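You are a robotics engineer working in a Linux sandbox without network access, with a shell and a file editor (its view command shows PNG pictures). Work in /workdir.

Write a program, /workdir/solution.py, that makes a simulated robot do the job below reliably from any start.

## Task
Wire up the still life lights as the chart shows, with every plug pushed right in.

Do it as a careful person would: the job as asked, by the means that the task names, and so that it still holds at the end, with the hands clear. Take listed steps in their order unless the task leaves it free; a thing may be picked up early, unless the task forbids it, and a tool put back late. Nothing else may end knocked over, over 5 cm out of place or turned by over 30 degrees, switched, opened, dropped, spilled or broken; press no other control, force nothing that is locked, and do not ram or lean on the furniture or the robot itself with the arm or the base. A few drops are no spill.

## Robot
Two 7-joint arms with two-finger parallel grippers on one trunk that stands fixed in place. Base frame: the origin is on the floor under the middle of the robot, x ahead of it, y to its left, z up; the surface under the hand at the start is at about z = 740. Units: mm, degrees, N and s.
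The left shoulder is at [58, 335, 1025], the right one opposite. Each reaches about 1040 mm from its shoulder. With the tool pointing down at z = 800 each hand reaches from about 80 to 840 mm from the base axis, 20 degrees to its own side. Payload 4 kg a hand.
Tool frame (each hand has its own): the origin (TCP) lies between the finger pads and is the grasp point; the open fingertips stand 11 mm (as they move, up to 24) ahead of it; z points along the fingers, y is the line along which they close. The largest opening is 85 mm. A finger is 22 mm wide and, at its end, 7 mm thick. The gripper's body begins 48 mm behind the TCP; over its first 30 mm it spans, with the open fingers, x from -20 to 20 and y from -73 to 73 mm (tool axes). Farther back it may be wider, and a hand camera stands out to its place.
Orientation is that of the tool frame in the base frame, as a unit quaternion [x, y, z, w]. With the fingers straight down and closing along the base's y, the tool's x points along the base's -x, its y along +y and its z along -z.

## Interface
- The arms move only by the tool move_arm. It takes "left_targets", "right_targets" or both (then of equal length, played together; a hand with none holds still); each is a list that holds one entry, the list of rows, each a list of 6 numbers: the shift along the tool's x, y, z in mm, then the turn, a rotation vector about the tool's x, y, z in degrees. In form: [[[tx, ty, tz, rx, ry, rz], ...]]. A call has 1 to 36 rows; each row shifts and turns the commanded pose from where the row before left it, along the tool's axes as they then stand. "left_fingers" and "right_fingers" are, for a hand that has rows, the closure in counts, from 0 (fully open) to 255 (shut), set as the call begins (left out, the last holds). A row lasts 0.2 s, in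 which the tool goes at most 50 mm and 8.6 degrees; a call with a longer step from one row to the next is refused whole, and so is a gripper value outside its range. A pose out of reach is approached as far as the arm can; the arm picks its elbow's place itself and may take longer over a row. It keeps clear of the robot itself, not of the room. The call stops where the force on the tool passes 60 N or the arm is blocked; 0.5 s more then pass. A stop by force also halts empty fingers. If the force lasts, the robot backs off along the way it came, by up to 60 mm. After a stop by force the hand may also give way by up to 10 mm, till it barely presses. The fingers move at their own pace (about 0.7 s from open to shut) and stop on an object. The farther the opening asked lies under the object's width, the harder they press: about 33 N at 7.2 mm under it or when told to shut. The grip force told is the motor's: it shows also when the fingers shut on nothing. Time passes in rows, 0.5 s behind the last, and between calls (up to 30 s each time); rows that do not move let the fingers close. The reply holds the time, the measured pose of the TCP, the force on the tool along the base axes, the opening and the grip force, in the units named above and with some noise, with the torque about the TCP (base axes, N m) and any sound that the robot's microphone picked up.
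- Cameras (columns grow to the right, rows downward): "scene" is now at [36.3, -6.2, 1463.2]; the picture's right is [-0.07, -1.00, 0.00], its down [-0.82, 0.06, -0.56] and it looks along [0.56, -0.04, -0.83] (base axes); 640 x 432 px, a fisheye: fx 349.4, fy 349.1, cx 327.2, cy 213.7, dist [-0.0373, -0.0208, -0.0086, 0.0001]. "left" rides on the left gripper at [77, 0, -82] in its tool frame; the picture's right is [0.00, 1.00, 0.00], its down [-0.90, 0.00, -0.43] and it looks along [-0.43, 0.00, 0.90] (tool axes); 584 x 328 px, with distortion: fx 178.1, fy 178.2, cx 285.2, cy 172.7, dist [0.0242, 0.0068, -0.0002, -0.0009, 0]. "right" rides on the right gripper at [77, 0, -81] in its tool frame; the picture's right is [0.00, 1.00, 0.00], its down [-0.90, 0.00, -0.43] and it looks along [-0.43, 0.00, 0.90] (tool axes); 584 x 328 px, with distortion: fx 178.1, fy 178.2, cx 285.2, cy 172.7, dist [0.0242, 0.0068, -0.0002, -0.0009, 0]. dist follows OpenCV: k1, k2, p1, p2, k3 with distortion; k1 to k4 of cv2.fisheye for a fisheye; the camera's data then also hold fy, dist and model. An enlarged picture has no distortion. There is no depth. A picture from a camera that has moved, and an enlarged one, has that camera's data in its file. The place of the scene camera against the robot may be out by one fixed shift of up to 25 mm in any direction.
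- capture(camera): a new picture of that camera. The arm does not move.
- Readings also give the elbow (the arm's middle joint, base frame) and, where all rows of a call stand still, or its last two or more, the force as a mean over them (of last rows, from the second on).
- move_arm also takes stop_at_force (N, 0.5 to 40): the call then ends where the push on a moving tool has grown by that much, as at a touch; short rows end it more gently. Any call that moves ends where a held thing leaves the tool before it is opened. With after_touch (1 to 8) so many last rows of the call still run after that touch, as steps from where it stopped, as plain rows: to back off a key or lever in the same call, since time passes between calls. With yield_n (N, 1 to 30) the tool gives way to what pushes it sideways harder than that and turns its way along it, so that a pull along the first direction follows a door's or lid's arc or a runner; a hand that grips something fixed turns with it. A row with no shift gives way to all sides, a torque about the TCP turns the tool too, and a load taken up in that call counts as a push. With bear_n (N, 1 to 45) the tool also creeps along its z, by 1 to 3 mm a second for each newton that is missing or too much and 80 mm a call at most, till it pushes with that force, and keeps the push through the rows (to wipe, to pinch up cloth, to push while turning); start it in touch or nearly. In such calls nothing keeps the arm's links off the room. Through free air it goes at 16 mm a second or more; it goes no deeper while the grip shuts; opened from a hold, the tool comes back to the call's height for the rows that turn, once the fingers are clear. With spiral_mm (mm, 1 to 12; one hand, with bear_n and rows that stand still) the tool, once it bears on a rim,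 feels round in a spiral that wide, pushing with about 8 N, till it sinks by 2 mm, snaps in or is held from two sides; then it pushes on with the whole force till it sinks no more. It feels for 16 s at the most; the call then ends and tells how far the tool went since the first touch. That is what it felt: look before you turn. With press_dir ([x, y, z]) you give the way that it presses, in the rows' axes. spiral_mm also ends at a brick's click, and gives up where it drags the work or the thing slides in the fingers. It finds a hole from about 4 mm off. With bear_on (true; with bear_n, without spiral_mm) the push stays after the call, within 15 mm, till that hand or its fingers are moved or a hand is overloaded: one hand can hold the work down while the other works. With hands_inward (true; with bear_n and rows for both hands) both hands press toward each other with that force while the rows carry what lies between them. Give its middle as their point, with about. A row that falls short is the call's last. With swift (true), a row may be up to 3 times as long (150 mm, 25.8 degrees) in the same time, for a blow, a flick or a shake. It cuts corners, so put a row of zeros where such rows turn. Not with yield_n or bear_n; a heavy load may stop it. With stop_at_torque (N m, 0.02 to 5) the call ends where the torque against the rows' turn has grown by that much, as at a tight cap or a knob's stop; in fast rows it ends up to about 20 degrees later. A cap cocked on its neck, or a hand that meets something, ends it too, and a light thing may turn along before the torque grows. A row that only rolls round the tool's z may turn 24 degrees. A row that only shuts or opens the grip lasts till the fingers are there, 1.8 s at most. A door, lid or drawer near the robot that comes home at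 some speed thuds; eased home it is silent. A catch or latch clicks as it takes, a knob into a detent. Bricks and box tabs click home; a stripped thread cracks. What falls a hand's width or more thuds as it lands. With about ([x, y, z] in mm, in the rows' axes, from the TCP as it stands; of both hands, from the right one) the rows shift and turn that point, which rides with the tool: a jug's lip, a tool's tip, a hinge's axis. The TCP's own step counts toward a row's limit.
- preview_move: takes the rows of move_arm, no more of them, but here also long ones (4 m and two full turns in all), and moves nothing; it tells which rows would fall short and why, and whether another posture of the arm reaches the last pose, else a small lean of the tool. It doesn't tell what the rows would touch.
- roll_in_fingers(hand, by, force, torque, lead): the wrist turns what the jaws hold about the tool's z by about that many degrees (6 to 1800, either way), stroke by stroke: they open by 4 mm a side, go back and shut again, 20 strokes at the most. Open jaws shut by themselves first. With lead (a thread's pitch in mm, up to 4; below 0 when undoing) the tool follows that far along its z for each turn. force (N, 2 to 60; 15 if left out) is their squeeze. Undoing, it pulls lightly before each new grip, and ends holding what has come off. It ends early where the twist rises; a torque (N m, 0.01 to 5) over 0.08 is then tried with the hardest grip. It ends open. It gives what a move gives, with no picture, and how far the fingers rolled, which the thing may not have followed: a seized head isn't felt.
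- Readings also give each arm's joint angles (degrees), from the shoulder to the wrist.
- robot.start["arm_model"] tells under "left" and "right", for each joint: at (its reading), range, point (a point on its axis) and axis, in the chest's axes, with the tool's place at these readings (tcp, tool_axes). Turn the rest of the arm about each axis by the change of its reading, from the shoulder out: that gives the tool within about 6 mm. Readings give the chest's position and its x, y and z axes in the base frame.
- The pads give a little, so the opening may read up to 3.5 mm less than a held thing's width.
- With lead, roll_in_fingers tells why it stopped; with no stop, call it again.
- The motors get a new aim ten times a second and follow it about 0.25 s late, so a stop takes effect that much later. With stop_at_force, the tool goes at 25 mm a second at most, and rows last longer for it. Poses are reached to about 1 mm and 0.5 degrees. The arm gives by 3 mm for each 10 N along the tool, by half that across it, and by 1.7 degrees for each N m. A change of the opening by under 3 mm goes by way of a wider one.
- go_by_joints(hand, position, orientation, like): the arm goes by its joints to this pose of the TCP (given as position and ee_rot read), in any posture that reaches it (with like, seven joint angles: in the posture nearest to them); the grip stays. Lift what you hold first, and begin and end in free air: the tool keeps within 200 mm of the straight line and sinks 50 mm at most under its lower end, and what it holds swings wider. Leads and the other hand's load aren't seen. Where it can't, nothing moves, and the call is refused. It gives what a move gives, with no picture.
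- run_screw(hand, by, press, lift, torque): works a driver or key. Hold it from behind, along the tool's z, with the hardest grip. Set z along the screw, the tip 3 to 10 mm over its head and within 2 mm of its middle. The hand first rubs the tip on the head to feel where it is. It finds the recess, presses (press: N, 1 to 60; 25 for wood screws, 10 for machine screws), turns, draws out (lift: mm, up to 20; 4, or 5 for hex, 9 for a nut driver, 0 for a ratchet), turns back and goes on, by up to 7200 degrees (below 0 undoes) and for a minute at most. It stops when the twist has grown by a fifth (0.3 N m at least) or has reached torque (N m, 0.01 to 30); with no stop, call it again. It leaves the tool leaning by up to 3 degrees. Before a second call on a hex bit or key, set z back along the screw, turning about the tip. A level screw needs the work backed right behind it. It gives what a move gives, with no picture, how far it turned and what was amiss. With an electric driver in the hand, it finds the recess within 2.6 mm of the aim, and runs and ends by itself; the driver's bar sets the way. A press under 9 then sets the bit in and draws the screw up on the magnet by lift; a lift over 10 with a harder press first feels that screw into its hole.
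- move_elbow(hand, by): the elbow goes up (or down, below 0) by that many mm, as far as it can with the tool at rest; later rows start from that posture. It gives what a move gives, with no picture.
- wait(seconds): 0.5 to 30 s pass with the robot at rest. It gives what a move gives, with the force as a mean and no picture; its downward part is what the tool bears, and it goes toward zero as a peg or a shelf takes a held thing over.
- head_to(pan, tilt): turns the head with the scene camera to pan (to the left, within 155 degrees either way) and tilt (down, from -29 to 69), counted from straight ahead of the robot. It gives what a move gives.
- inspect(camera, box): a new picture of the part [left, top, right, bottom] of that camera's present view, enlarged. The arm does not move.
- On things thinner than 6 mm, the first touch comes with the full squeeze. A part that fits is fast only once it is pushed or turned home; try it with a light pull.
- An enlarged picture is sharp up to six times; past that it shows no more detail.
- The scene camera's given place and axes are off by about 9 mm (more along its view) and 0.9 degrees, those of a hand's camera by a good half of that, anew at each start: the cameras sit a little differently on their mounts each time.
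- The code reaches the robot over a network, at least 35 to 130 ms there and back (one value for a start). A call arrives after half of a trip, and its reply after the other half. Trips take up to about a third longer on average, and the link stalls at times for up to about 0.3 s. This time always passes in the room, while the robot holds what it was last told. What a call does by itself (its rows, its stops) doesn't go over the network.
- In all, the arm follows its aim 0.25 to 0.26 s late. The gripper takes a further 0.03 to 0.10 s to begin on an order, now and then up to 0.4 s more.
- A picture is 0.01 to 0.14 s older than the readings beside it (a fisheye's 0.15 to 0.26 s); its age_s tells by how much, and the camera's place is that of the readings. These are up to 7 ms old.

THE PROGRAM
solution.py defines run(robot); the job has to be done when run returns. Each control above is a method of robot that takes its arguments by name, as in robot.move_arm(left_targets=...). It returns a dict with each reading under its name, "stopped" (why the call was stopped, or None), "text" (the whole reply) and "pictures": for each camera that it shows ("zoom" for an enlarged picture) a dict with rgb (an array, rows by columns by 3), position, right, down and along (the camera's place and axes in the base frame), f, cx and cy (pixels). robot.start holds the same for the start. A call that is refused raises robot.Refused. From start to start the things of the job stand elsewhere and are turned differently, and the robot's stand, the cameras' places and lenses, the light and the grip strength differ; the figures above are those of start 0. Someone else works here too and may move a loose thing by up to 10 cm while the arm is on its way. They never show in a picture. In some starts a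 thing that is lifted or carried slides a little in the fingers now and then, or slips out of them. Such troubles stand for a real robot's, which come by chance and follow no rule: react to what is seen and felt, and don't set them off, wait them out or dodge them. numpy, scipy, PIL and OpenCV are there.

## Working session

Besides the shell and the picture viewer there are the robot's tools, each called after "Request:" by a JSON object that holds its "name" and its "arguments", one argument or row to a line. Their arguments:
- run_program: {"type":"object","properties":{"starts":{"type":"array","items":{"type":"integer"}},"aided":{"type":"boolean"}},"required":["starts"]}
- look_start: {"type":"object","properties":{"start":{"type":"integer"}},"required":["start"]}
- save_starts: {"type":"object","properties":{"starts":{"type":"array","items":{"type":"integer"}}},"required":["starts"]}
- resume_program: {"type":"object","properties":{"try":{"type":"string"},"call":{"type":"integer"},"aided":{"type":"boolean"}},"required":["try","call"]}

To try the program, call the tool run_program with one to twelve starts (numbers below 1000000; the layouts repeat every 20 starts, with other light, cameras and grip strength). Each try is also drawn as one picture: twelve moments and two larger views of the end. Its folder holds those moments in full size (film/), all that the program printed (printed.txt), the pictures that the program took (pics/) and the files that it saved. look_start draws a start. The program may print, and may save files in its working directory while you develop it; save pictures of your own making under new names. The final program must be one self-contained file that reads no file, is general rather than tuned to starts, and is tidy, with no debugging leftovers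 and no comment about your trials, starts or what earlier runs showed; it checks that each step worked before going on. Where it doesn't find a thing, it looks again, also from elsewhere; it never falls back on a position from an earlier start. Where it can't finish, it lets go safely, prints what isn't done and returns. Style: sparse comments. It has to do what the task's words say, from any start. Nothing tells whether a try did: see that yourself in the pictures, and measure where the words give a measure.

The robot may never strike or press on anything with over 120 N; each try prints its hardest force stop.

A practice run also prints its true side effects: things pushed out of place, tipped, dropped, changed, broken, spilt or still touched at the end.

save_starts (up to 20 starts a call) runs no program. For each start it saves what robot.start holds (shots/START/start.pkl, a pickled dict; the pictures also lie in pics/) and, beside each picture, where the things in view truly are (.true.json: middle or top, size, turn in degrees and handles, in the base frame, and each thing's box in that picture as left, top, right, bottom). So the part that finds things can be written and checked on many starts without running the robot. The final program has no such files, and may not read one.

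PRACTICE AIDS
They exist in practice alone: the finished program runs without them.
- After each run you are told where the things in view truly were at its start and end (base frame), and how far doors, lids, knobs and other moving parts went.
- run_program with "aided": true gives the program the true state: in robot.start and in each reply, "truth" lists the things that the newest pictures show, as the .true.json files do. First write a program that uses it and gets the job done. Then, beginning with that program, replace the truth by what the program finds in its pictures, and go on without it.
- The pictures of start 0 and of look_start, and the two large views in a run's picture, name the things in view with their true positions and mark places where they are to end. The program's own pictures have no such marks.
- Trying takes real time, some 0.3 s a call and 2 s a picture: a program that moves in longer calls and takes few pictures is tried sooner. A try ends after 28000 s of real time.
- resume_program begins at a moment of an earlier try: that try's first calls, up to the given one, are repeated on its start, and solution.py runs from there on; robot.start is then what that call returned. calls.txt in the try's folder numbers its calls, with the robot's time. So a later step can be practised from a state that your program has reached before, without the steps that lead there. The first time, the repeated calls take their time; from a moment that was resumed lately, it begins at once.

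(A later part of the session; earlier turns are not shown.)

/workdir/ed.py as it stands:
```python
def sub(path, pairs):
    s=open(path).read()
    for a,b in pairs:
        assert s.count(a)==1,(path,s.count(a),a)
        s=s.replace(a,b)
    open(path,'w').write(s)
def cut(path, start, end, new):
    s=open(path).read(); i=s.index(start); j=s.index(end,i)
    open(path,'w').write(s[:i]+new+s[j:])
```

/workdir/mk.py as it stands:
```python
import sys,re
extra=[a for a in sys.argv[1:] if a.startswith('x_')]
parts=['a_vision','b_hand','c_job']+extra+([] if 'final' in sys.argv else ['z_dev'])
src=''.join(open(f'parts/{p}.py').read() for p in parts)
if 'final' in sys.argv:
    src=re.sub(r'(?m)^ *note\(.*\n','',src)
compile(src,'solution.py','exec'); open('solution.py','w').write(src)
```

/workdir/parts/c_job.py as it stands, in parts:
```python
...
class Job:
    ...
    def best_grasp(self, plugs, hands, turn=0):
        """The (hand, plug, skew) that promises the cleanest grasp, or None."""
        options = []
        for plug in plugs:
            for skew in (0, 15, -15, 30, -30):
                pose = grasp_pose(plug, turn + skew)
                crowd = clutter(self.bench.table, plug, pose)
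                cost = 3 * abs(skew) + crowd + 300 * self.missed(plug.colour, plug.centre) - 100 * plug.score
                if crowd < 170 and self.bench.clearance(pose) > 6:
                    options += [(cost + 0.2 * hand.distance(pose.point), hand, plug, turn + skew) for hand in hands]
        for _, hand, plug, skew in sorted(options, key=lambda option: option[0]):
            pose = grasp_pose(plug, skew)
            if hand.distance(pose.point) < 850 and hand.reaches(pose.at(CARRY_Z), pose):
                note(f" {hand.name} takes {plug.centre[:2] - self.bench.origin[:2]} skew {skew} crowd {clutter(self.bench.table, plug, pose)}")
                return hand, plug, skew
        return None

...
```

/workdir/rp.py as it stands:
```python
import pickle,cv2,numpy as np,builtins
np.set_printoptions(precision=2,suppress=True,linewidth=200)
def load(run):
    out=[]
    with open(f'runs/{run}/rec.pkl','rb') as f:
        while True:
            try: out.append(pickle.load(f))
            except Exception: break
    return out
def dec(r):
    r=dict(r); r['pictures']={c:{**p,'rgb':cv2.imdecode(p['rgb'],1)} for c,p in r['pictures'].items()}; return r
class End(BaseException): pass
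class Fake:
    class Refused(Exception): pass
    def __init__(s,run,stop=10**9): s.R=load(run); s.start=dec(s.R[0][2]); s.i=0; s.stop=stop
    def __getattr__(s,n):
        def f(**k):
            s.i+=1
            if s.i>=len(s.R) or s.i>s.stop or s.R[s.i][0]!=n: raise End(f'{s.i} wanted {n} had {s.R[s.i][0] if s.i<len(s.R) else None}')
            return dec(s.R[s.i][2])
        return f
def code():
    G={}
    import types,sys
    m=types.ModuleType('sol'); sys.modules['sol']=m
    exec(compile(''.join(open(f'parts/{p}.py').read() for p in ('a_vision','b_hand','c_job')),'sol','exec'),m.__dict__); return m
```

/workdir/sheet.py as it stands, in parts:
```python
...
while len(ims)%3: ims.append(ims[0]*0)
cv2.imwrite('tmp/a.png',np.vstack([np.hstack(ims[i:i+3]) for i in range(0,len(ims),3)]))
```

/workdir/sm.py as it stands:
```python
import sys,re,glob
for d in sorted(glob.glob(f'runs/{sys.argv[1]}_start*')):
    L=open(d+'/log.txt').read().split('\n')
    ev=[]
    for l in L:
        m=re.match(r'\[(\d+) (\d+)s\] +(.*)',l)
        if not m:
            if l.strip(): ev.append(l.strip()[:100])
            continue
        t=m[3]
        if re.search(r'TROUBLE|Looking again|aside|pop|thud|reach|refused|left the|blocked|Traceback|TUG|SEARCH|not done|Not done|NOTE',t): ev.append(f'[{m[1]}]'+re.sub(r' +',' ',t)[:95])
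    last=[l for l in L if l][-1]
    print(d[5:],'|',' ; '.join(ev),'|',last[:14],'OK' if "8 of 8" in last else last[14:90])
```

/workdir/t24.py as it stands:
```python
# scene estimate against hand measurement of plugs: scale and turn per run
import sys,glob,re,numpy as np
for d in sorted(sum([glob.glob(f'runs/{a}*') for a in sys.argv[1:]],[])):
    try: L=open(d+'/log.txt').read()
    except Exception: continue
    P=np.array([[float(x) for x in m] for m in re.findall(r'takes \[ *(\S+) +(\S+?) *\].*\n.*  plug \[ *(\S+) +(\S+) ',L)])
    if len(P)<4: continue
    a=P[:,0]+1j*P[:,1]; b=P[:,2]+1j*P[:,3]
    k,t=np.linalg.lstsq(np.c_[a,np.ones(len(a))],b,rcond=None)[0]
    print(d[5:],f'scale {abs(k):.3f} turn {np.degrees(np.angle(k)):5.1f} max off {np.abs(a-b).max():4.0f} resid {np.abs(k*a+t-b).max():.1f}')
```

```bash
cd /workdir && python t22.py 029; python t24.py 029; grep -h -E "eye|ERR" runs/029_start*/log.txt | cut -c1-200 | head -70; python sm.py 029
```

```text
029 110 532 -52 y laid (  48,-594) t 63 end (  29,-603) skid  21 held ( -81,-562) | b laid (  -1,-454) t 71 end (  -8,-463) skid  11 held ( -80,-468)
029 111 585 -100 y laid (  58,-559) t 72 end (  38,-570) skid  23 held ( -81,-560) | b laid (  45,-442) t 63 end (  40,-449) skid   9 held ( -80,-468)
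029 112 685 50 y laid ( -14,-550) t 73 end ( -19,-560) skid  11 held ( -80,-562) | b laid ( -12,-464) t 71 end ( -17,-475) skid  12 held ( -81,-471)
029 113 535 50 y laid ( -14,-545) t 74 end ( -21,-559) skid  16 held ( -84,-562) | b laid ( -11,-455) t 71 end ( -16,-468) skid  14 held ( -85,-472)
029 114 670 -53 y laid (   3,-546) t 74 end (  -3,-558) skid  13 held ( -65,-567) | b laid (  42,-465) t 83 end (  14,-478) skid  31 held ( -64,-473)
029 115 471 -4 y laid (   4,-512) t 74 end (  -3,-527) skid  17 held ( -59,-560) | b laid (  -8,-458) t 72 end ( -13,-466) skid   9 held ( -69,-469)
029 118 622 -99 y laid ( -11,-515) t 73 end ( -17,-531) skid  17 held ( -77,-561) | b laid (  13,-478) t 63 end (  35,-472) skid  23 held ( -79,-473)
029 119 522 -96 y laid (  49,-588) t 63 end (  24,-567) skid  33 held ( -69,-559) | b laid (  -1,-460) t 71 end (  -7,-468) skid  10 held ( -68,-467)
029 157 675 53 y laid (  -6,-516) t 72 end ( -10,-530) skid  15 held ( -69,-560) | b laid (   9,-458) t 74 end (   1,-474) skid  18 held ( -71,-466)
029  35 471 -4 y laid (   3,-511) t 74 end (  -5,-528) skid  19 held ( -61,-556) | b laid (  15,-449) t 71 end (   9,-461) skid  13 held ( -65,-466)
029  78 622 -99 y laid (  29,-560) t 63 end (   2,-538) skid  35 held ( -81,-560) | b laid (  -5,-458) t 73 end ( -16,-473) skid  19 held ( -79,-473)
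029  88 514 -46 y laid (  -1,-534) t 79 end ( -13,-553) skid  22 held ( -62,-560) | b laid (  18,-451) t 77 end (   5,-471) skid  24 held ( -62,-470)
[23 35s]   eye 4 [  8.4 -12.3 -11.9   0.5   0.5   0.7] [array([ 0.1, -0. ]), array([-0.2, -0.1]), array([0.1, 0.2]), array([ 0. , -0.1])]
[84 154s] ERR black [array([ 3.6, -2.9]), array([ 2.6, -1.9])]
[84 154s] ERR white [array([-1.4,  0.1]), array([-0.4,  0.1])]
[84 154s] ERR yellow [array([ 2.6, -2.9]), array([ 3.6, -3.9])]
[84 154s] ERR green [array([-2.4, -1.9]), array([-1.4, -0.9])]
[23 35s]   eye 4 [25.3 11.7  9.9 -0.5  0.7 -0.2] [array([-0.1,  0. ]), array([0.1, 0. ]), array([ 0.1, -0. ]), array([-0.1, -0. ])]
[79 146s] ERR black [array([-2.5,  0.3]), array([-3.5,  0.3])]
[79 146s] ERR white [array([-1.5, -2.7]), array([-1.5, -1.7])]
[79 146s] ERR yellow [array([-3.5,  1.3]), array([-5.5,  2.3]), array([15.5, -9.7])]
[79 146s] ERR green [array([ 0.5, -0.7]), array([ 0.5, -0.7])]
[23 35s]   eye 4 [ 3.3 -0.7  5.4 -0.   0.3  0.2] [array([ 0.1, -0. ]), array([-0.2, -0. ]), array([-0.,  0.]), array([0.1, 0. ])]
[81 148s] ERR black [array([ 1.5, -1.6]), array([-1.5,  0.4])]
[81 148s] ERR white [array([-2.5, -0.6]), array([-2.5, -0.6])]
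[81 148s] ERR yellow [array([ 0.5, -1.6]), array([ 2.5, -1.6])]
[81 148s] ERR green [array([-1.5, -0.6]), array([-1.5, -1.6])]
[23 35s]   eye 4 [-14.   -9.7  -4.9   0.4  -0.5   0.4] [array([0., 0.]), array([-0.1, -0.1]), array([0.1, 0.1]), array([-0., -0.])]
[82 155s] ERR black [array([ 3.5, -3.9]), array([ 0.5, -5.9])]
[82 155s] ERR white [array([-3.5,  1.1]), array([-3.5,  1.1])]
[82 155s] ERR yellow [array([ 5.5, -4.9]), array([ 3.5, -4.9])]
[82 155s] ERR green [array([-3.5,  0.1]), array([-3.5,  0.1])]
[23 36s]   eye 4 [-6.5  8.5 -4.5 -0.3 -0.1 -0.4] [array([0.1, 0. ]), array([-0.1, -0.1]), array([0. , 0.1]), array([ 0., -0.])]
[80 154s] ERR black [array([-3.6,  1.3]), array([-1.6,  0.3])]
[80 154s] ERR white [array([-3.6,  1.3]), array([-3.6,  1.3])]
[80 154s] ERR yellow [array([-3.6,  0.3]), array([-3.6,  0.3])]
[80 154s] ERR green [array([-3.6,  0.3]), array([-2.6,  1.3])]
[23 35s]   eye 4 [-9.9  5.9 16.1 -0.2 -0.3  0.5] [array([ 0. , -0.1]), array([-0.,  0.]), array([-0. ,  0.1]), array([ 0. , -0.1])]
[81 152s] ERR black [array([-2.5,  2.1]), array([-1.5,  2.1])]
[81 152s] ERR white [array([-2.5,  1.1]), array([-2.5,  1.1])]
[81 152s] ERR yellow [array([-1.5,  0.1]), array([-1.5,  1.1])]
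[81 152s] ERR green [array([-2.5,  0.1]), array([-2.5,  0.1])]
[23 47s]   eye 4 [10.4  9.7 29.1 -0.5  0.1 -0.6] [array([0. , 0.1]), array([-0.1, -0.1]), array([0.3, 0.1]), array([-0.2, -0.1])]
[81 163s] ERR black [array([-2.3,  1.9]), array([-0.3, -0.1])]
[81 163s] ERR white [array([-2.3, -2.1]), array([-2.3, -1.1])]
[81 163s] ERR yellow [array([-0.3,  0.9]), array([ 0.7, -0.1])]
[81 163s] ERR green [array([-1.3, -0.1]), array([-2.3, -0.1])]
[23 38s]   eye 4 [ -1.7 -10.9  35.1   0.4  -0.4   0.2] [array([ 0., -0.]), array([-0.1,  0.1]), array([ 0.2, -0.1]), array([-0.1,  0. ])]
[83 161s] ERR black [array([-2.6,  1.6]), array([-1.6,  1.6])]
[83 161s] ERR white [array([-1.6, -1.4]), array([-1.6,  1.6])]
[83 161s] ERR yellow [array([-5.6,  3.6]), array([-1.6,  1.6])]
[83 161s] ERR green [array([-0.6,  0.6]), array([-1.6,  0.6])]
[23 35s]   eye 4 [-20.1  -2.9   2.5   0.1  -0.7   0.4] [array([ 0.1, -0. ]), array([-0.1, -0. ]), array([-0.1, -0. ]), array([0.1, 0. ])]
[80 151s] ERR black [array([-3.5,  0.6]), array([-3.5,  2.6])]
[80 151s] ERR white [array([-2.5,  1.6]), array([-3.5,  1.6])]
[80 151s] ERR yellow [array([-2.5,  1.6]), array([-1.5,  1.6])]
[80 151s] ERR green [array([-3.5, -1.4]), array([-2.5, -0.4])]
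[23 35s]   eye 4 [ -3.2 -11.3  15.9   0.4   0.    0.4] [array([0.1, 0. ]), array([-0.2, -0.1]), array([0.1, 0.1]), array([-0., -0.])]
[85 160s] ERR black [array([ 1.5, -1.3]), array([ 1.5, -2.3])]
[85 160s] ERR white [array([-0.5, -0.3]), array([-0.5, -0.3])]
[85 160s] ERR yellow [array([ 0.5, -2.3]), array([ 1.5, -3.3])]
[85 160s] ERR green [array([-1.5, -1.3]), array([-1.5, -1.3])]
[23 35s]   eye 4 [-0.9 -0.2 25.9 -0.1 -0.2 -0.6] [array([0., 0.]), array([0., 0.]), array([-0., -0.]), array([-0., -0.])]
[79 146s] ERR black [array([-2.2,  1.2]), array([-3.2,  2.2])]
[79 146s] ERR white [array([-1.2,  0.2]), array([-1.2,  0.2])]
[79 146s] ERR yellow [array([-3.2,  1.2]), array([-2.2,  2.2])]
[79 146s] ERR green [array([0.8, 1.2]), array([1.8, 0.2])]
[23 34s]   eye 4 [  1.4  10.6 -13.9  -0.4  -0.   -0.1] [array([-0.1,  0.1]), array([ 0.1, -0. ]), array([ 0. , -0.1]), array([-0. ,  0.1])]
[84 153s] ERR black [array([-6.5,  2.5]), array([-5.5,  1.5])]
[84 153s] ERR white [array([-1.5,  0.5]), array([-1.5,  0.5])]
[84 153s] ERR yellow [array([-7.5,  3.5]), array([-7.5,  2.5])]
[84 153s] ERR green [array([-1.5,  0.5]), array([0.5, 0.5])]
029_start110 |  | [84 154s] ERR  green [array([-2.4, -1.9]), array([-1.4, -0.9])]
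029_start111 |  | [79 146s] ERR  green [array([ 0.5, -0.7]), array([ 0.5, -0.7])]
029_start112 |  | [81 148s] ERR  green [array([-1.5, -0.6]), array([-1.5, -1.6])]
029_start113 |  | [82 155s] ERR  green [array([-3.5,  0.1]), array([-3.5,  0.1])]
029_start114 |  | [80 154s] ERR  green [array([-3.6,  0.3]), array([-2.6,  1.3])]
029_start115 |  | [81 152s] ERR  green [array([-2.5,  0.1]), array([-2.5,  0.1])]
029_start118 |  | [81 163s] ERR  green [array([-1.3, -0.1]), array([-2.3, -0.1])]
029_start119 |  | [83 161s] ERR  green [array([-0.6,  0.6]), array([-1.6,  0.6])]
029_start157 |  | [80 151s] ERR  green [array([-3.5, -1.4]), array([-2.5, -0.4])]
029_start35 |  | [85 160s] ERR  green [array([-1.5, -1.3]), array([-1.5, -1.3])]
029_start78 |  | [79 146s] ERR  green [array([0.8, 1.2]), array([1.8, 0.2])]
029_start88 |  | [84 153s] ERR  green [array([-1.5,  0.5]), array([0.5, 0.5])]
```

```bash
cd /workdir && cat > t25.py <<'E'
# last survey zoom of the right end in each run
from rp import *
import sys,glob
ims=[]
for d in sorted(glob.glob(f'runs/{sys.argv[1]}_start*')):
    R=load(d[5:]); z=[i for i,(n,k,r) in enumerate(R) if n=='inspect' and k['camera']=='scene']
    im=dec(R[z[-1]][2])['pictures']['zoom']['rgb'][:,:,::-1]
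    im=cv2.resize(im,(400,300),interpolation=cv2.INTER_AREA); cv2.putText(im,d[14:],(4,16),0,.55,(0,255,255),2); ims.append(im)
while len(ims)%4: ims.append(ims[0]*0)
cv2.imwrite('tmp/a.png',np.vstack([np.hstack(ims[i:i+4]) for i in range(0,len(ims),4)]))
E
python t25.py 029
```

```text
(no output)
```

View /workdir/tmp/a.png

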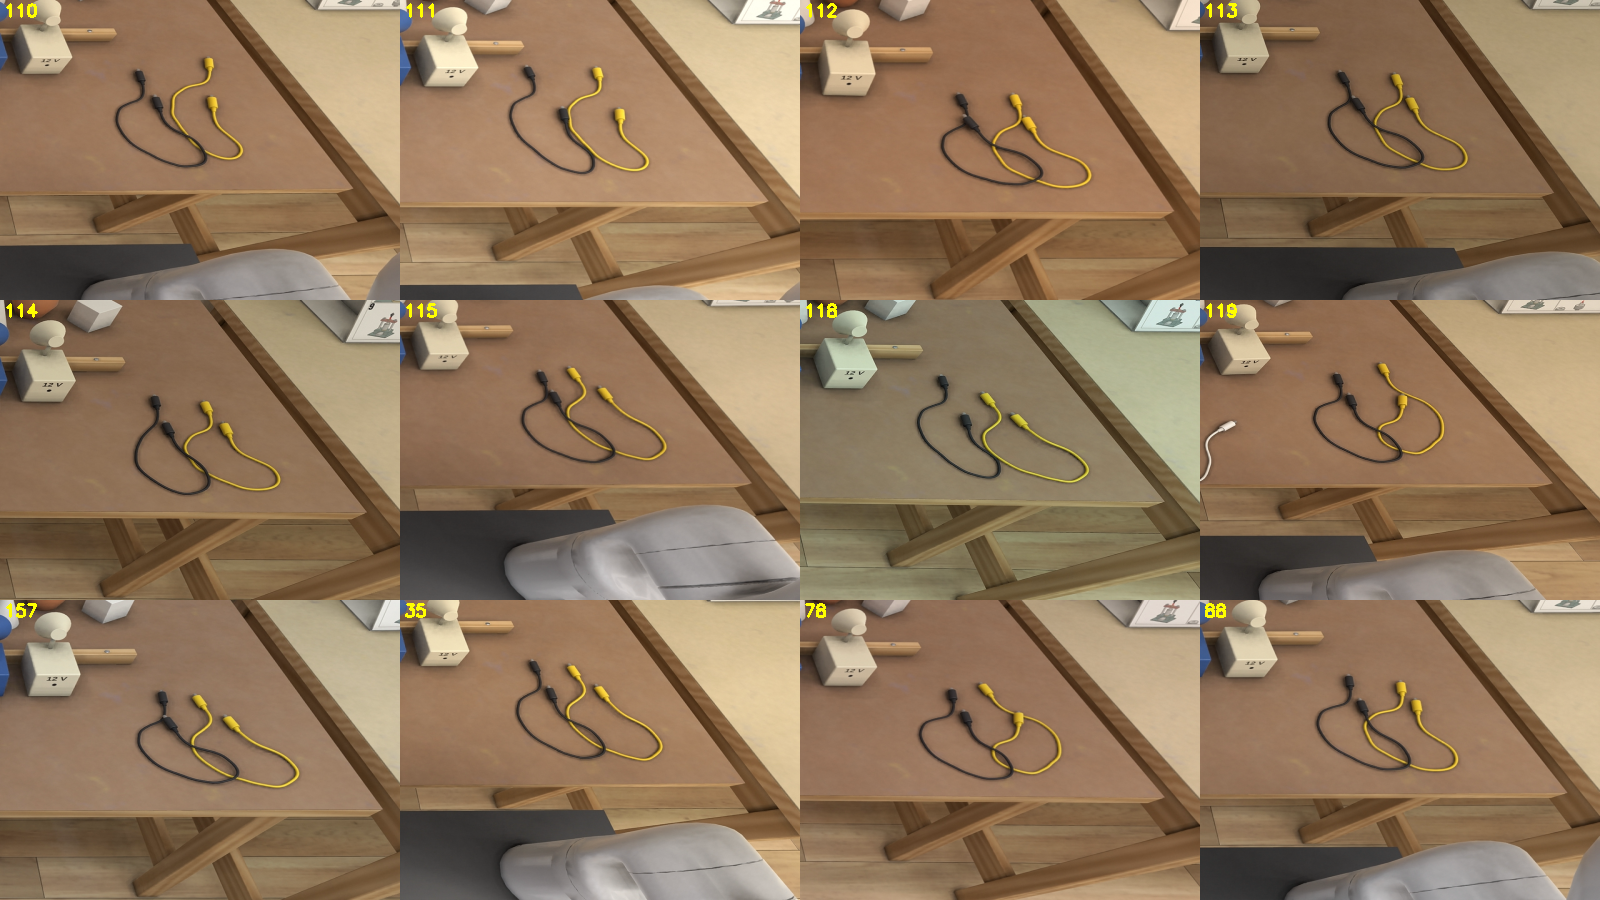

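```bash
cd /workdir && python - <<'E'
from ed import *
sub('parts/c_job.py',[('if crowd < 170 and','if crowd < 130 and')])
E
python mk.py
```

```text
(no output)
```

Request:
{"name": "run_program", "arguments": {
  "starts": [118,115,157,200,201,202,203,204,205,206,207,209],
  "aided": true
}}

```text
start 118: the program ran to its end; ended at 729 s after 415 calls; force stops 0; side effects: none; picture: runs/030_start118/film.png
truly, at the start (base frame, mm): green lead middle [423.0, 219.0, 742.0]; green plug middle [525.0, 177.0, 746.0], turned -126.0 degrees; green plug middle [496.0, 136.0, 746.0], turned -126.0 degrees; white lead middle [423.0, -59.0, 744.0]; white plug middle [528.0, -23.0, 746.0], turned -82.0 degrees; white plug middle [534.0, -74.0, 747.0], turned -87.0 degrees; black lead middle [440.0, -152.0, 744.0]; black plug middle [549.0, -109.0, 746.0], turned -83.0 degrees; black plug middle [543.0, -166.0, 746.0], turned -81.0 degrees; yellow lead middle [448.0, -293.0, 743.0]; yellow plug middle [539.0, -251.0, 746.0], turned -79.0 degrees; yellow plug middle [565.0, -291.0, 746.0], turned -78.0 degrees; cream spotlight middle [699.0, -390.0, 807.0], turned -90.0 degrees; blue spotlight middle [696.0, -266.0, 807.0], turned -88.0 degrees; battery pack middle [663.0, 84.0, 782.0], turned -93.0 degrees; red spotlight middle [682.0, 201.0, 807.0], turned -91.0 degrees
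truly, at the end (base frame, mm): green lead middle [528.0, -272.0, 793.0]; green plug middle [622.0, -389.0, 780.0], turned 90.0 degrees; green plug middle [622.0, -123.0, 780.0], turned -89.0 degrees; white lead middle [522.0, -248.0, 777.0]; white plug middle [618.0, -265.0, 780.0], turned 93.0 degrees; white plug middle [622.0, -172.0, 780.0], turned -90.0 degrees; black lead middle [504.0, 32.0, 755.0]; black plug middle [601.0, 88.0, 780.0], turned -94.0 degrees; black plug middle [622.0, -23.0, 780.0], turned -89.0 degrees; yellow lead middle [520.0, 66.0, 762.0]; yellow plug middle [622.0, -72.0, 780.0], turned 90.0 degrees; yellow plug middle [608.0, 210.0, 780.0], turned 89.0 degrees

start 115: the program ran to its end; ended at 753 s after 454 calls; force stops 0; side effects: none; picture: runs/030_start115/film.png
truly, at the start (base frame, mm): green lead middle [308.0, 279.0, 742.0]; green plug middle [407.0, 328.0, 746.0], turned -77.0 degrees; green plug middle [418.0, 279.0, 746.0], turned -77.0 degrees; white lead middle [315.0, 27.0, 742.0]; white plug middle [422.0, 52.0, 746.0], turned -91.0 degrees; white plug middle [423.0, 2.0, 746.0], turned -90.0 degrees; black lead middle [310.0, -48.0, 744.0]; black plug middle [414.0, -103.0, 746.0], turned -131.0 degrees; black plug middle [370.0, -129.0, 746.0], turned -123.0 degrees; yellow lead middle [315.0, -300.0, 742.0]; yellow plug middle [392.0, -221.0, 746.0], turned -58.0 degrees; yellow plug middle [418.0, -263.0, 746.0], turned -58.0 degrees; cream spotlight middle [549.0, -290.0, 807.0], turned -90.0 degrees; blue spotlight middle [550.0, -184.0, 807.0], turned -90.0 degrees; battery pack middle [516.0, 188.0, 782.0], turned -90.0 degrees; red spotlight middle [546.0, 303.0, 807.0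], turned -90.0 degrees
truly, at the end (base frame, mm): green lead middle [372.0, -160.0, 758.0]; green plug middle [472.0, -31.0, 780.0], turned -89.0 degrees; green plug middle [472.0, -291.0, 780.0], turned -90.0 degrees; white lead middle [365.0, -131.0, 755.0]; white plug middle [472.0, -81.0, 779.0], turned -90.0 degrees; white plug middle [473.0, -180.0, 780.0], turned -90.0 degrees; black lead middle [383.0, 154.0, 765.0]; black plug middle [472.0, 69.0, 780.0], turned -90.0 degrees; black plug middle [453.0, 188.0, 780.0], turned -90.0 degrees; yellow lead middle [385.0, 185.0, 772.0]; yellow plug middle [472.0, 311.0, 780.0], turned -91.0 degrees; yellow plug middle [472.0, 19.0, 780.0], turned 90.0 degrees

start 157: the program ran to its end; ended at 722 s after 410 calls; force stops 0; side effects: none; picture: runs/030_start157/film.png
truly, at the start (base frame, mm): green lead middle [511.0, 239.0, 744.0]; green plug middle [586.0, 317.0, 747.0], turned -59.0 degrees; green plug middle [616.0, 275.0, 746.0], turned -57.0 degrees; white lead middle [498.0, 240.0, 744.0]; white plug middle [601.0, 199.0, 747.0], turned -125.0 degrees; white plug middle [571.0, 156.0, 747.0], turned -128.0 degrees; black lead middle [474.0, 15.0, 742.0]; black plug middle [582.0, 34.0, 746.0], turned -93.0 degrees; black plug middle [580.0, -16.0, 746.0], turned -93.0 degrees; yellow lead middle [502.0, -273.0, 742.0]; yellow plug middle [596.0, -215.0, 746.0], turned -72.0 degrees; yellow plug middle [611.0, -263.0, 746.0], turned -72.0 degrees; blue spotlight middle [750.0, -134.0, 807.0], turned -90.0 degrees; battery pack middle [732.0, 233.0, 782.0], turned -89.0 degrees; red spotlight middle [746.0, 353.0, 807.0], turned -90.0 degrees; lamp dimmer middle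 [725.0, 53.0, 777.0], turned -95.0 degrees
truly, at the end (base frame, mm): green lead middle [581.0, -131.0, 771.0]; green plug middle [672.0, 25.0, 779.0], turned 90.0 degrees; green plug middle [672.0, -240.0, 780.0], turned -89.0 degrees; white lead middle [564.0, -93.0, 773.0]; white plug middle [672.0, -129.0, 780.0], turned 89.0 degrees; white plug middle [672.0, -25.0, 780.0], turned -91.0 degrees; black lead middle [563.0, 175.0, 755.0]; black plug middle [668.0, 231.0, 780.0], turned -89.0 degrees; black plug middle [672.0, 125.0, 780.0], turned -90.0 degrees; yellow lead middle [578.0, 217.0, 761.0]; yellow plug middle [672.0, 75.0, 779.0], turned 90.0 degrees; yellow plug middle [672.0, 360.0, 780.0], turned 90.0 degrees

start 200: the program ran to its end; ended at 676 s after 410 calls; force stops 0; side effects: none; picture: runs/030_start200/film.png
truly, at the start (base frame, mm): green lead middle [513.0, 130.0, 742.0]; green plug middle [584.0, 215.0, 746.0], turned -54.0 degrees; green plug middle [613.0, 173.0, 746.0], turned -48.0 degrees; white lead middle [497.0, 35.0, 744.0]; white plug middle [609.0, 33.0, 746.0], turned -100.0 degrees; white plug middle [595.0, -14.0, 746.0], turned -106.0 degrees; black lead middle [488.0, -138.0, 742.0]; black plug middle [570.0, -65.0, 746.0], turned -61.0 degrees; black plug middle [594.0, -108.0, 746.0], turned -61.0 degrees; yellow lead middle [425.0, -266.0, 740.0]; yellow plug middle [528.0, -230.0, 746.0], turned -84.0 degrees; yellow plug middle [534.0, -277.0, 746.0], turned -84.0 degrees; blue spotlight middle [750.0, -184.0, 807.0], turned -90.0 degrees; red spotlight middle [732.0, 307.0, 807.0], turned -89.0 degrees; battery pack middle [735.0, 190.0, 782.0], turned -90.0 degrees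; cream spotlight middle [749.0, -290.0, 807.0], turned -90.0 degrees
truly, at the end (base frame, mm): green lead middle [569.0, -159.0, 754.0]; green plug middle [668.0, -27.0, 779.0], turned -91.0 degrees; green plug middle [672.0, -289.0, 780.0], turned -91.0 degrees; white lead middle [575.0, -169.0, 775.0]; white plug middle [672.0, -180.0, 780.0], turned 90.0 degrees; white plug middle [667.0, -77.0, 779.0], turned -92.0 degrees; black lead middle [563.0, 132.0, 757.0]; black plug middle [672.0, 190.0, 780.0], turned -90.0 degrees; black plug middle [672.0, 73.0, 780.0], turned -92.0 degrees; yellow lead middle [575.0, 184.0, 772.0]; yellow plug middle [670.0, 23.0, 780.0], turned -92.0 degrees; yellow plug middle [657.0, 312.0, 780.0], turned 91.0 degrees

start 201: the program ran to its end; ended at 761 s after 443 calls; force stops 0; side effects: none; picture: runs/030_start201/film.png
truly, at the start (base frame, mm): green lead middle [415.0, 307.0, 742.0]; green plug middle [513.0, 358.0, 746.0], turned -75.0 degrees; green plug middle [525.0, 310.0, 746.0], turned -75.0 degrees; white lead middle [435.0, 129.0, 742.0]; white plug middle [531.0, 181.0, 746.0], turned -74.0 degrees; white plug middle [545.0, 133.0, 746.0], turned -74.0 degrees; black lead middle [455.0, -105.0, 742.0]; black plug middle [559.0, -72.0, 746.0], turned -85.0 degrees; black plug middle [564.0, -122.0, 746.0], turned -84.0 degrees; yellow lead middle [386.0, -188.0, 741.0]; yellow plug middle [489.0, -135.0, 746.0], turned -71.0 degrees; yellow plug middle [494.0, -189.0, 746.0], turned -78.0 degrees; cream spotlight middle [698.0, -230.0, 807.0], turned -93.0 degrees; blue spotlight middle [698.0, -119.0, 807.0], turned -88.0 degrees; lamp dimmer middle [685.0, 50.0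, 777.0], turned -90.0 degrees; battery pack middle [672.0, 230.0, 782.0], turned -99.0 degrees
truly, at the end (base frame, mm): green lead middle [520.0, -97.0, 758.0]; green plug middle [623.0, 25.0, 780.0], turned -90.0 degrees; green plug middle [620.0, -227.0, 780.0], turned -93.0 degrees; white lead middle [514.0, -72.0, 755.0]; white plug middle [622.0, -25.0, 779.0], turned -90.0 degrees; white plug middle [620.0, -117.0, 780.0], turned -88.0 degrees; black lead middle [532.0, 235.0, 776.0]; black plug middle [623.0, 125.0, 780.0], turned -90.0 degrees; black plug middle [610.0, 240.0, 780.0], turned 80.0 degrees; yellow lead middle [521.0, 214.0, 772.0]; yellow plug middle [623.0, 75.0, 780.0], turned 90.0 degrees; yellow plug middle [620.0, 356.0, 780.0], turned 90.0 degrees

start 202: the program ran to its end; ended at 759 s after 446 calls; force stops 0; side effects: none; picture: runs/030_start202/film.png
truly, at the start (base frame, mm): green lead middle [430.0, 171.0, 742.0]; green plug middle [526.0, 223.0, 746.0], turned -75.0 degrees; green plug middle [540.0, 175.0, 746.0], turned -75.0 degrees; white lead middle [437.0, 4.0, 744.0]; white plug middle [548.0, -3.0, 746.0], turned -109.0 degrees; white plug middle [532.0, -49.0, 747.0], turned -108.0 degrees; black lead middle [452.0, -83.0, 742.0]; black plug middle [560.0, -104.0, 746.0], turned -114.0 degrees; black plug middle [539.0, -150.0, 746.0], turned -114.0 degrees; yellow lead middle [409.0, -251.0, 742.0]; yellow plug middle [519.0, -252.0, 746.0], turned -104.0 degrees; yellow plug middle [507.0, -301.0, 746.0], turned -104.0 degrees; battery pack middle [685.0, 140.0, 782.0], turned -90.0 degrees; red spotlight middle [683.0, 251.0, 807.0], turned -88.0 degrees; blue spotlight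 middle [700.0, -234.0, 807.0], turned -90.0 degrees; lamp dimmer middle [677.0, -58.0, 777.0], turned -95.0 degrees
truly, at the end (base frame, mm): green lead middle [514.0, -205.0, 761.0]; green plug middle [613.0, -79.0, 780.0], turned -94.0 degrees; green plug middle [622.0, -339.0, 780.0], turned -91.0 degrees; white lead middle [525.0, -223.0, 772.0]; white plug middle [622.0, -230.0, 780.0], turned 90.0 degrees; white plug middle [609.0, -129.0, 779.0], turned -94.0 degrees; black lead middle [513.0, 84.0, 755.0]; black plug middle [622.0, 141.0, 780.0], turned -90.0 degrees; black plug middle [620.0, 21.0, 780.0], turned -95.0 degrees; yellow lead middle [516.0, 113.0, 758.0]; yellow plug middle [608.0, 256.0, 780.0], turned -88.0 degrees; yellow plug middle [617.0, -29.0, 780.0], turned -95.0 degrees

start 203: the program ran to its end; ended at 669 s after 398 calls; force stops 0; side effects: none; picture: runs/030_start203/film.png
truly, at the start (base frame, mm): green lead middle [381.0, 323.0, 742.0]; green plug middle [473.0, 382.0, 746.0], turned -71.0 degrees; green plug middle [490.0, 335.0, 746.0], turned -71.0 degrees; white lead middle [372.0, 125.0, 742.0]; white plug middle [480.0, 105.0, 746.0], turned -113.0 degrees; white plug middle [460.0, 59.0, 746.0], turned -113.0 degrees; black lead middle [362.0, -89.0, 743.0]; black plug middle [464.0, -43.0, 746.0], turned -78.0 degrees; black plug middle [473.0, -96.0, 746.0], turned -79.0 degrees; yellow lead middle [365.0, -211.0, 743.0]; yellow plug middle [473.0, -192.0, 746.0], turned -95.0 degrees; yellow plug middle [472.0, -246.0, 746.0], turned -95.0 degrees; battery pack middle [585.0, 240.0, 782.0], turned -90.0 degrees; red spotlight middle [591.0, 359.0, 807.0], turned -88.0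 degrees; blue spotlight middle [600.0, -127.0, 807.0], turned -89.0 degrees; lamp dimmer middle [585.0, 50.0, 777.0], turned -90.0 degrees
truly, at the end (base frame, mm): green lead middle [422.0, -105.0, 758.0]; green plug middle [523.0, 25.0, 780.0], turned -90.0 degrees; green plug middle [522.0, -239.0, 780.0], turned -91.0 degrees; white lead middle [415.0, -72.0, 755.0]; white plug middle [523.0, -25.0, 780.0], turned -90.0 degrees; white plug middle [522.0, -121.0, 780.0], turned -91.0 degrees; black lead middle [442.0, 205.0, 764.0]; black plug middle [523.0, 125.0, 780.0], turned -90.0 degrees; black plug middle [522.0, 240.0, 780.0], turned -89.0 degrees; yellow lead middle [424.0, 218.0, 759.0]; yellow plug middle [517.0, 364.0, 780.0], turned -88.0 degrees; yellow plug middle [523.0, 75.0, 780.0], turned -91.0 degrees

start 204: the program ran to its end; ended at 721 s after 421 calls; force stops 0; side effects: none; picture: runs/030_start204/film.png
truly, at the start (base frame, mm): green lead middle [440.0, 275.0, 742.0]; green plug middle [548.0, 252.0, 746.0], turned -115.0 degrees; green plug middle [526.0, 207.0, 746.0], turned -115.0 degrees; white lead middle [447.0, 45.0, 743.0]; white plug middle [521.0, 126.0, 746.0], turned -55.0 degrees; white plug middle [550.0, 85.0, 746.0], turned -56.0 degrees; black lead middle [460.0, -75.0, 743.0]; black plug middle [568.0, -100.0, 746.0], turned -117.0 degrees; black plug middle [546.0, -144.0, 746.0], turned -116.0 degrees; yellow lead middle [433.0, -184.0, 744.0]; yellow plug middle [539.0, -214.0, 746.0], turned -118.0 degrees; yellow plug middle [517.0, -257.0, 746.0], turned -118.0 degrees; cream spotlight middle [696.0, -289.0, 807.0], turned -90.0 degrees; blue spotlight middle [700.0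, -184.0, 807.0], turned -90.0 degrees; battery pack middle [676.0, 179.0, 782.0], turned -89.0 degrees; lamp dimmer middle [677.0, 2.0, 777.0], turned -88.0 degrees
truly, at the end (base frame, mm): green lead middle [528.0, -177.0, 767.0]; green plug middle [618.0, -288.0, 780.0], turned 89.0 degrees; green plug middle [623.0, -24.0, 780.0], turned -90.0 degrees; white lead middle [514.0, -127.0, 757.0]; white plug middle [623.0, -74.0, 780.0], turned -90.0 degrees; white plug middle [622.0, -179.0, 780.0], turned -91.0 degrees; black lead middle [510.0, 123.0, 755.0]; black plug middle [613.0, 178.0, 780.0], turned -89.0 degrees; black plug middle [622.0, 76.0, 780.0], turned -89.0 degrees; yellow lead middle [526.0, 169.0, 759.0]; yellow plug middle [622.0, 311.0, 780.0], turned -90.0 degrees; yellow plug middle [623.0, 26.0, 780.0], turned -90.0 degrees

start 205: the program ran to its end; ended at 736 s after 434 calls; force stops 0; side effects: none; picture: runs/030_start205/film.png
truly, at the start (base frame, mm): green lead middle [361.0, 335.0, 742.0]; green plug middle [471.0, 328.0, 746.0], turned -106.0 degrees; green plug middle [457.0, 280.0, 746.0], turned -106.0 degrees; white lead middle [340.0, 85.0, 742.0]; white plug middle [450.0, 87.0, 746.0], turned -102.0 degrees; white plug middle [439.0, 39.0, 746.0], turned -102.0 degrees; black lead middle [322.0, -93.0, 742.0]; black plug middle [410.0, -26.0, 746.0], turned -66.0 degrees; black plug middle [430.0, -72.0, 746.0], turned -66.0 degrees; yellow lead middle [306.0, -243.0, 742.0]; yellow plug middle [400.0, -187.0, 746.0], turned -73.0 degrees; yellow plug middle [415.0, -234.0, 746.0], turned -73.0 degrees; blue spotlight middle [599.0, -127.0, 807.0], turned -91.0 degrees; cream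 spotlight middle [599.0, -240.0, 807.0], turned -90.0 degrees; lamp dimmer middle [572.0, 51.0, 777.0], turned -84.0 degrees; battery pack middle [567.0, 236.0, 782.0], turned -96.0 degrees
truly, at the end (base frame, mm): green lead middle [431.0, -126.0, 767.0]; green plug middle [522.0, -240.0, 780.0], turned 89.0 degrees; green plug middle [523.0, 30.0, 780.0], turned -90.0 degrees; white lead middle [414.0, -75.0, 757.0]; white plug middle [523.0, -20.0, 780.0], turned -90.0 degrees; white plug middle [521.0, -122.0, 780.0], turned -89.0 degrees; black lead middle [405.0, 185.0, 756.0]; black plug middle [504.0, 244.0, 780.0], turned -97.0 degrees; black plug middle [522.0, 129.0, 780.0], turned -89.0 degrees; yellow lead middle [432.0, 238.0, 770.0]; yellow plug middle [522.0, 80.0, 780.0], turned -89.0 degrees; yellow plug middle [522.0, 361.0, 780.0], turned 91.0 degrees

start 206: the program ran to its end; ended at 707 s after 423 calls; force stops 0; side effects: none; picture: runs/030_start206/film.png
truly, at the start (base frame, mm): green lead middle [464.0, 260.0, 742.0]; green plug middle [556.0, 320.0, 746.0], turned -70.0 degrees; green plug middle [573.0, 273.0, 746.0], turned -70.0 degrees; white lead middle [480.0, 98.0, 742.0]; white plug middle [587.0, 124.0, 746.0], turned -90.0 degrees; white plug middle [587.0, 74.0, 746.0], turned -90.0 degrees; black lead middle [499.0, -102.0, 743.0]; black plug middle [582.0, -29.0, 746.0], turned -64.0 degrees; black plug middle [604.0, -74.0, 746.0], turned -63.0 degrees; yellow lead middle [488.0, -224.0, 743.0]; yellow plug middle [599.0, -218.0, 746.0], turned -98.0 degrees; yellow plug middle [589.0, -267.0, 746.0], turned -101.0 degrees; blue spotlight middle [749.0, -128.0, 807.0], turned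 -87.0 degrees; cream spotlight middle [749.0, -240.0, 807.0], turned -90.0 degrees; battery pack middle [719.0, 231.0, 782.0], turned -84.0 degrees; lamp dimmer middle [735.0, 50.0, 777.0], turned -90.0 degrees
truly, at the end (base frame, mm): green lead middle [572.0, -107.0, 757.0]; green plug middle [672.0, 25.0, 780.0], turned -89.0 degrees; green plug middle [672.0, -240.0, 780.0], turned -89.0 degrees; white lead middle [565.0, -78.0, 755.0]; white plug middle [672.0, -25.0, 779.0], turned -90.0 degrees; white plug middle [671.0, -127.0, 780.0], turned -87.0 degrees; black lead middle [559.0, 165.0, 758.0]; black plug middle [672.0, 125.0, 780.0], turned 90.0 degrees; black plug middle [656.0, 225.0, 780.0], turned 96.0 degrees; yellow lead middle [575.0, 217.0, 762.0]; yellow plug middle [672.0, 360.0, 780.0], turned -91.0 degrees; yellow plug middle [673.0, 75.0, 780.0], turned -90.0 degrees

start 207: the program ran to its end; ended at 702 s after 412 calls; force stops 0; side effects: none; picture: runs/030_start207/film.png
truly, at the start (base frame, mm): green lead middle [430.0, 265.0, 742.0]; green plug middle [525.0, 321.0, 746.0], turned -73.0 degrees; green plug middle [540.0, 273.0, 746.0], turned -73.0 degrees; white lead middle [375.0, 76.0, 744.0]; white plug middle [471.0, 130.0, 746.0], turned -74.0 degrees; white plug middle [484.0, 82.0, 746.0], turned -74.0 degrees; black lead middle [356.0, -47.0, 743.0]; black plug middle [464.0, -33.0, 746.0], turned -97.0 degrees; black plug middle [462.0, -84.0, 747.0], turned -99.0 degrees; yellow lead middle [375.0, -129.0, 743.0]; yellow plug middle [477.0, -173.0, 746.0], turned -125.0 degrees; yellow plug middle [447.0, -214.0, 746.0], turned -127.0 degrees; cream spotlight middle [649.0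, -290.0, 807.0], turned -90.0 degrees; blue spotlight middle [649.0, -183.0, 807.0], turned -89.0 degrees; battery pack middle [617.0, 181.0, 782.0], turned -83.0 degrees; red spotlight middle [644.0, 304.0, 807.0], turned -89.0 degrees
truly, at the end (base frame, mm): green lead middle [469.0, -156.0, 761.0]; green plug middle [573.0, -27.0, 780.0], turned -90.0 degrees; green plug middle [572.0, -290.0, 780.0], turned -90.0 degrees; white lead middle [479.0, -169.0, 773.0]; white plug middle [571.0, -180.0, 780.0], turned 91.0 degrees; white plug middle [573.0, -76.0, 780.0], turned -90.0 degrees; black lead middle [456.0, 115.0, 755.0]; black plug middle [554.0, 173.0, 780.0], turned -83.0 degrees; black plug middle [572.0, 73.0, 780.0], turned -89.0 degrees; yellow lead middle [475.0, 165.0, 761.0]; yellow plug middle [570.0, 308.0, 780.0], turned -88.0 degrees; yellow plug middle [573.0, 24.0, 780.0], turned -90.0 degrees

start 209: the program ran to its end; ended at 684 s after 404 calls; force stops 0; side effects: none; picture: runs/030_start209/film.png
truly, at the start (base frame, mm): green lead middle [436.0, 103.0, 742.0]; green plug middle [535.0, 150.0, 746.0], turned -77.0 degrees; green plug middle [546.0, 101.0, 746.0], turned -77.0 degrees; white lead middle [382.0, 21.0, 744.0]; white plug middle [477.0, 88.0, 746.0], turned -72.0 degrees; white plug middle [485.0, 29.0, 746.0], turned -68.0 degrees; black lead middle [399.0, -120.0, 744.0]; black plug middle [509.0, -145.0, 746.0], turned -110.0 degrees; black plug middle [483.0, -188.0, 746.0], turned -118.0 degrees; yellow lead middle [292.0, -276.0, 731.0]; yellow plug middle [393.0, -236.0, 746.0], turned -82.0 degrees; yellow plug middle [400.0, -283.0, 747.0], turned -81.0 degrees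; battery pack middle [635.0, 140.0, 782.0], turned -90.0 degrees; red spotlight middle [644.0, 259.0, 807.0], turned -85.0 degrees; cream spotlight middle [649.0, -340.0, 807.0], turned -90.0 degrees; blue spotlight middle [650.0, -234.0, 807.0], turned -90.0 degrees
truly, at the end (base frame, mm): green lead middle [468.0, -213.0, 755.0]; green plug middle [563.0, -76.0, 780.0], turned -93.0 degrees; green plug middle [572.0, -340.0, 780.0], turned -90.0 degrees; white lead middle [471.0, -220.0, 774.0]; white plug middle [572.0, -230.0, 780.0], turned 90.0 degrees; white plug middle [560.0, -126.0, 780.0], turned -94.0 degrees; black lead middle [463.0, 84.0, 756.0]; black plug middle [572.0, 140.0, 780.0], turned -90.0 degrees; black plug middle [570.0, 23.0, 780.0], turned -93.0 degrees; yellow lead middle [472.0, 116.0, 759.0]; yellow plug middle [570.0, 260.0, 780.0], turned -85.0 degrees; yellow plug middle [567.0, -26.0, 780.0], turned -95.0 degrees
```

```bash
cd /workdir && python sm.py 030; python chk.py 030 | cut -c1-220; python t22.py 030; grep -h "front off" runs/030_start*/log.txt | sed 's/.*\] *\([A-Z0-9]* front\)/\1/' | awk '{print}' | head -40
```

```text
030_start115 | [234]aside at [ -95.4 -266.6 6.5] | [454 752s] 8 o OK
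030_start118 |  | [415 729s] 8 o OK
030_start157 | [115]> heard: thud | [410 722s] 8 o OK
030_start200 |  | [410 676s] 8 o OK
030_start201 | [344]Looking again: the yellow plug did not snap into 1. ; [346]aside at [-100.7 23.4 6.5] | [443 761s] 8 o OK
030_start202 | [195]Looking again: the green plug did not snap into 2. ; [197]aside at [-97.5 -22.6 6.5] | [446 759s] 8 o OK
030_start203 |  | [398 669s] 8 o OK
030_start204 | [259]aside at [-95.8 74.8 6.5] | [421 721s] 8 o OK
030_start205 | [56]NOTE shallow ; [57]aside at [-150.9 -280.4 6.5] | [434 736s] 8 o OK
030_start206 |  | [423 707s] 8 o OK
030_start207 | [251]aside at [-105.1 75. 6.5] | [412 702s] 8 o OK
030_start209 |  | [404 684s] 8 o OK
030_start115 RE -1.0 1 1.0 OU 0.0 IN 1.0 2 1.0 CR -1.0 3 1.0 BL 0.0 | moved 15 lamp dimmer, turned 3 lamp dimmer
030_start118 RE -0.9 1 1.0 OU 0.1 IN 1.0 2 1.0 CR -1.0 3 1.0 BL -0.1 | moved 14 lamp dimmer, turned 2 lamp dimmer
030_start157 RE -1.0 1 1.0 OU 1.0 IN 1.0 2 1.0 CR -1.0 3 1.0 BL 0.0 | moved 11 lamp dimmer, turned 5 lamp dimmer
030_start200 RE -0.1 1 0.9 OU 0.0 IN 0.7 2 1.2 CR -1.0 3 0.4 BL 0.0 | moved 7 lamp dimmer, turned 4 lamp dimmer
030_start201 RE -0.9 1 0.0 OU -0.2 IN 0.0 2 0.0 CR 0.1 3 1.0 BL 0.9 | moved 1 red spotlight, turned 1 red spotlight
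030_start202 RE -0.2 1 -0.1 OU 0.0 IN 0.4 2 0.4 CR -1.0 3 0.9 BL 0.0 | moved 1 lamp dimmer, turned 1 lamp dimmer
030_start203 RE -1.2 1 0.0 OU 0.0 IN 0.0 2 0.0 CR -1.0 3 0.0 BL 0.0 | moved 1 lamp dimmer, turned 1 blue spotlight
030_start204 RE -1.0 1 0.0 OU 0.0 IN 1.0 2 0.0 CR 0.0 3 0.0 BL 0.0 | moved 9 lamp dimmer, turned 2 lamp dimmer
030_start205 RE -0.9 1 1.0 OU 0.5 IN 1.0 2 0.0 CR -1.0 3 0.0 BL 0.1 | moved 15 lamp dimmer, turned 6 lamp dimmer
030_start206 RE -1.0 1 0.0 OU 0.3 IN 1.0 2 1.0 CR -1.0 3 1.0 BL -0.2 | moved 1 lamp dimmer, turned 0 wiring chart
030_start207 RE -0.2 1 0.0 OU 0.5 IN 1.0 2 0.0 CR -1.0 3 0.0 BL -0.1 | moved 7 lamp dimmer, turned 1 red spotlight
030_start209 RE -1.4 1 -0.1 OU 0.0 IN 0.4 2 0.4 CR -1.0 3 -0.0 BL 0.0 | moved 12 lamp dimmer, turned 3 lamp dimmer
030 115 471 -4 y laid (  -6,-515) t 73 end ( -12,-531) skid  17 held ( -67,-557) | b laid (   4,-453) t 71 end (  -2,-465) skid  13 held ( -71,-468)
030 118 622 -99 y laid (  -7,-505) t 73 end ( -12,-522) skid  18 held ( -75,-560) | b laid (  43,-405) t 63 end (  34,-422) skid  19 held ( -79,-471)
030 157 675 53 y laid (  -2,-511) t 73 end (  -7,-527) skid  17 held ( -64,-558) | b laid (  53,-478) t 63 end (  39,-489) skid  18 held ( -70,-467)
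030 200 676 -2 y laid ( -14,-538) t 75 end ( -21,-550) skid  14 held ( -71,-557) | b laid (  35,-449) t 64 end (  55,-440) skid  22 held ( -70,-467)
030 201 635 50 y laid (  -2,-545) t 73 end (  -9,-558) skid  15 held ( -81,-560) | b laid (  -1,-454) t 72 end (  -7,-470) skid  17 held ( -82,-470)
030 202 627 -58 y laid (  -7,-533) t 76 end ( -15,-548) skid  17 held ( -73,-556) | b laid (  54,-455) t 63 end (  42,-468) skid  18 held ( -74,-464)
030 203 535 50 y laid (   4,-551) t 76 end (  -8,-569) skid  22 held ( -81,-561) | b laid ( -20,-433) t 79 end ( -24,-454) skid  21 held ( -75,-472)
030 204 627 2 y laid (  46,-495) t 63 end (  39,-509) skid  16 held ( -75,-563) | b laid (  31,-344) t 73 end (  29,-352) skid   8 held ( -76,-471)
030 205 522 51 y laid (   1,-547) t 73 end (  -4,-559) skid  13 held ( -69,-565) | b laid (  61,-435) t 63 end (  53,-450) skid  17 held ( -68,-474)
030 206 685 50 y laid (  -9,-520) t 76 end ( -17,-539) skid  21 held ( -82,-561) | b laid (   7,-428) t 74 end (   2,-441) skid  14 held ( -76,-467)
030 207 579 -1 y laid (  73,-521) t 63 end (  58,-536) skid  21 held ( -76,-559) | b laid (   8,-452) t 71 end (   2,-464) skid  13 held ( -77,-466)
030 209 566 -57 y laid (   5,-538) t 72 end (  -1,-549) skid  13 held ( -63,-560) | b laid (  -5,-427) t 74 end ( -10,-444) skid  18 held ( -63,-469)
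RED front off [-0.5 -1.1  0. ] yaw 2.0
OUT front off [ 0.5 -1.   0. ] yaw -1.0
IN front off [-0.5  2.   0. ] yaw 0.0
1 front off [-0.5 -2.   0. ] yaw 0.0
CREAM front off [-0.5 -1.1  0. ] yaw 0.0
BLUE front off [-0.5 -0.1  0. ] yaw 1.5
3 front off [-5.1 15.1  0. ] yaw -2.0
2 front off [  3.4 -15.    0. ] yaw 2.0
RED front off [-0.5  0.1  0. ] yaw -0.5
OUT front off [ 0.5 -0.7  0. ] yaw -0.5
CREAM front off [-1.5 -0.1  0. ] yaw 0.0
BLUE front off [-1.5 -0.2  0. ] yaw 0.0
3 front off [-7.7 19.4  0. ] yaw -4.0
2 front off [  2.2 -19.1   0. ] yaw 4.0
1 front off [0.7 0.  0. ] yaw -0.5
IN front off [-0.2  1.   0. ] yaw 0.5
RED front off [-0.5 -0.9  0. ] yaw 0.0
OUT front off [-0.5 -1.1  0. ] yaw 0.0
IN front off [-0.8  0.   0. ] yaw -0.5
1 front off [ 0.5 -1.   0. ] yaw 0.0
2 front off [-0.5  2.   0. ] yaw 0.0
CREAM front off [-1.5 -1.1  0. ] yaw 0.0
BLUE front off [-1.5 -1.1  0. ] yaw 2.0
3 front off [-3.4 18.3  0. ] yaw -3.0
RED front off [-0.5 -1.1  0. ] yaw 0.0
OUT front off [ 0.5 -1.   0. ] yaw 0.0
IN front off [-0.5  0.1  0. ] yaw 0.0
1 front off [ 0.5 -0.9  0. ] yaw 0.0
CREAM front off [-0.5  1.1  0. ] yaw 0.0
BLUE front off [-0.5 -0.1  0. ] yaw 0.0
3 front off [-4.1 19.6  0. ] yaw -3.5
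2 front off [  0. -19.   0.] yaw 3.5
RED front off [-1.5  1.1  0. ] yaw 0.0
OUT front off [-0.5 -1.5  0. ] yaw 0.0
IN front off [-1.5 -0.   0. ] yaw 0.0
1 front off [-0.5 -1.   0. ] yaw 0.0
2 front off [-0.5  3.   0. ] yaw 0.0
CREAM front off [-0.5  0.1  0. ] yaw 1.0
BLUE front off [-0.5 -0.2  0. ] yaw 0.0
3 front off [-4.1 17.1  0. ] yaw -2.0
```

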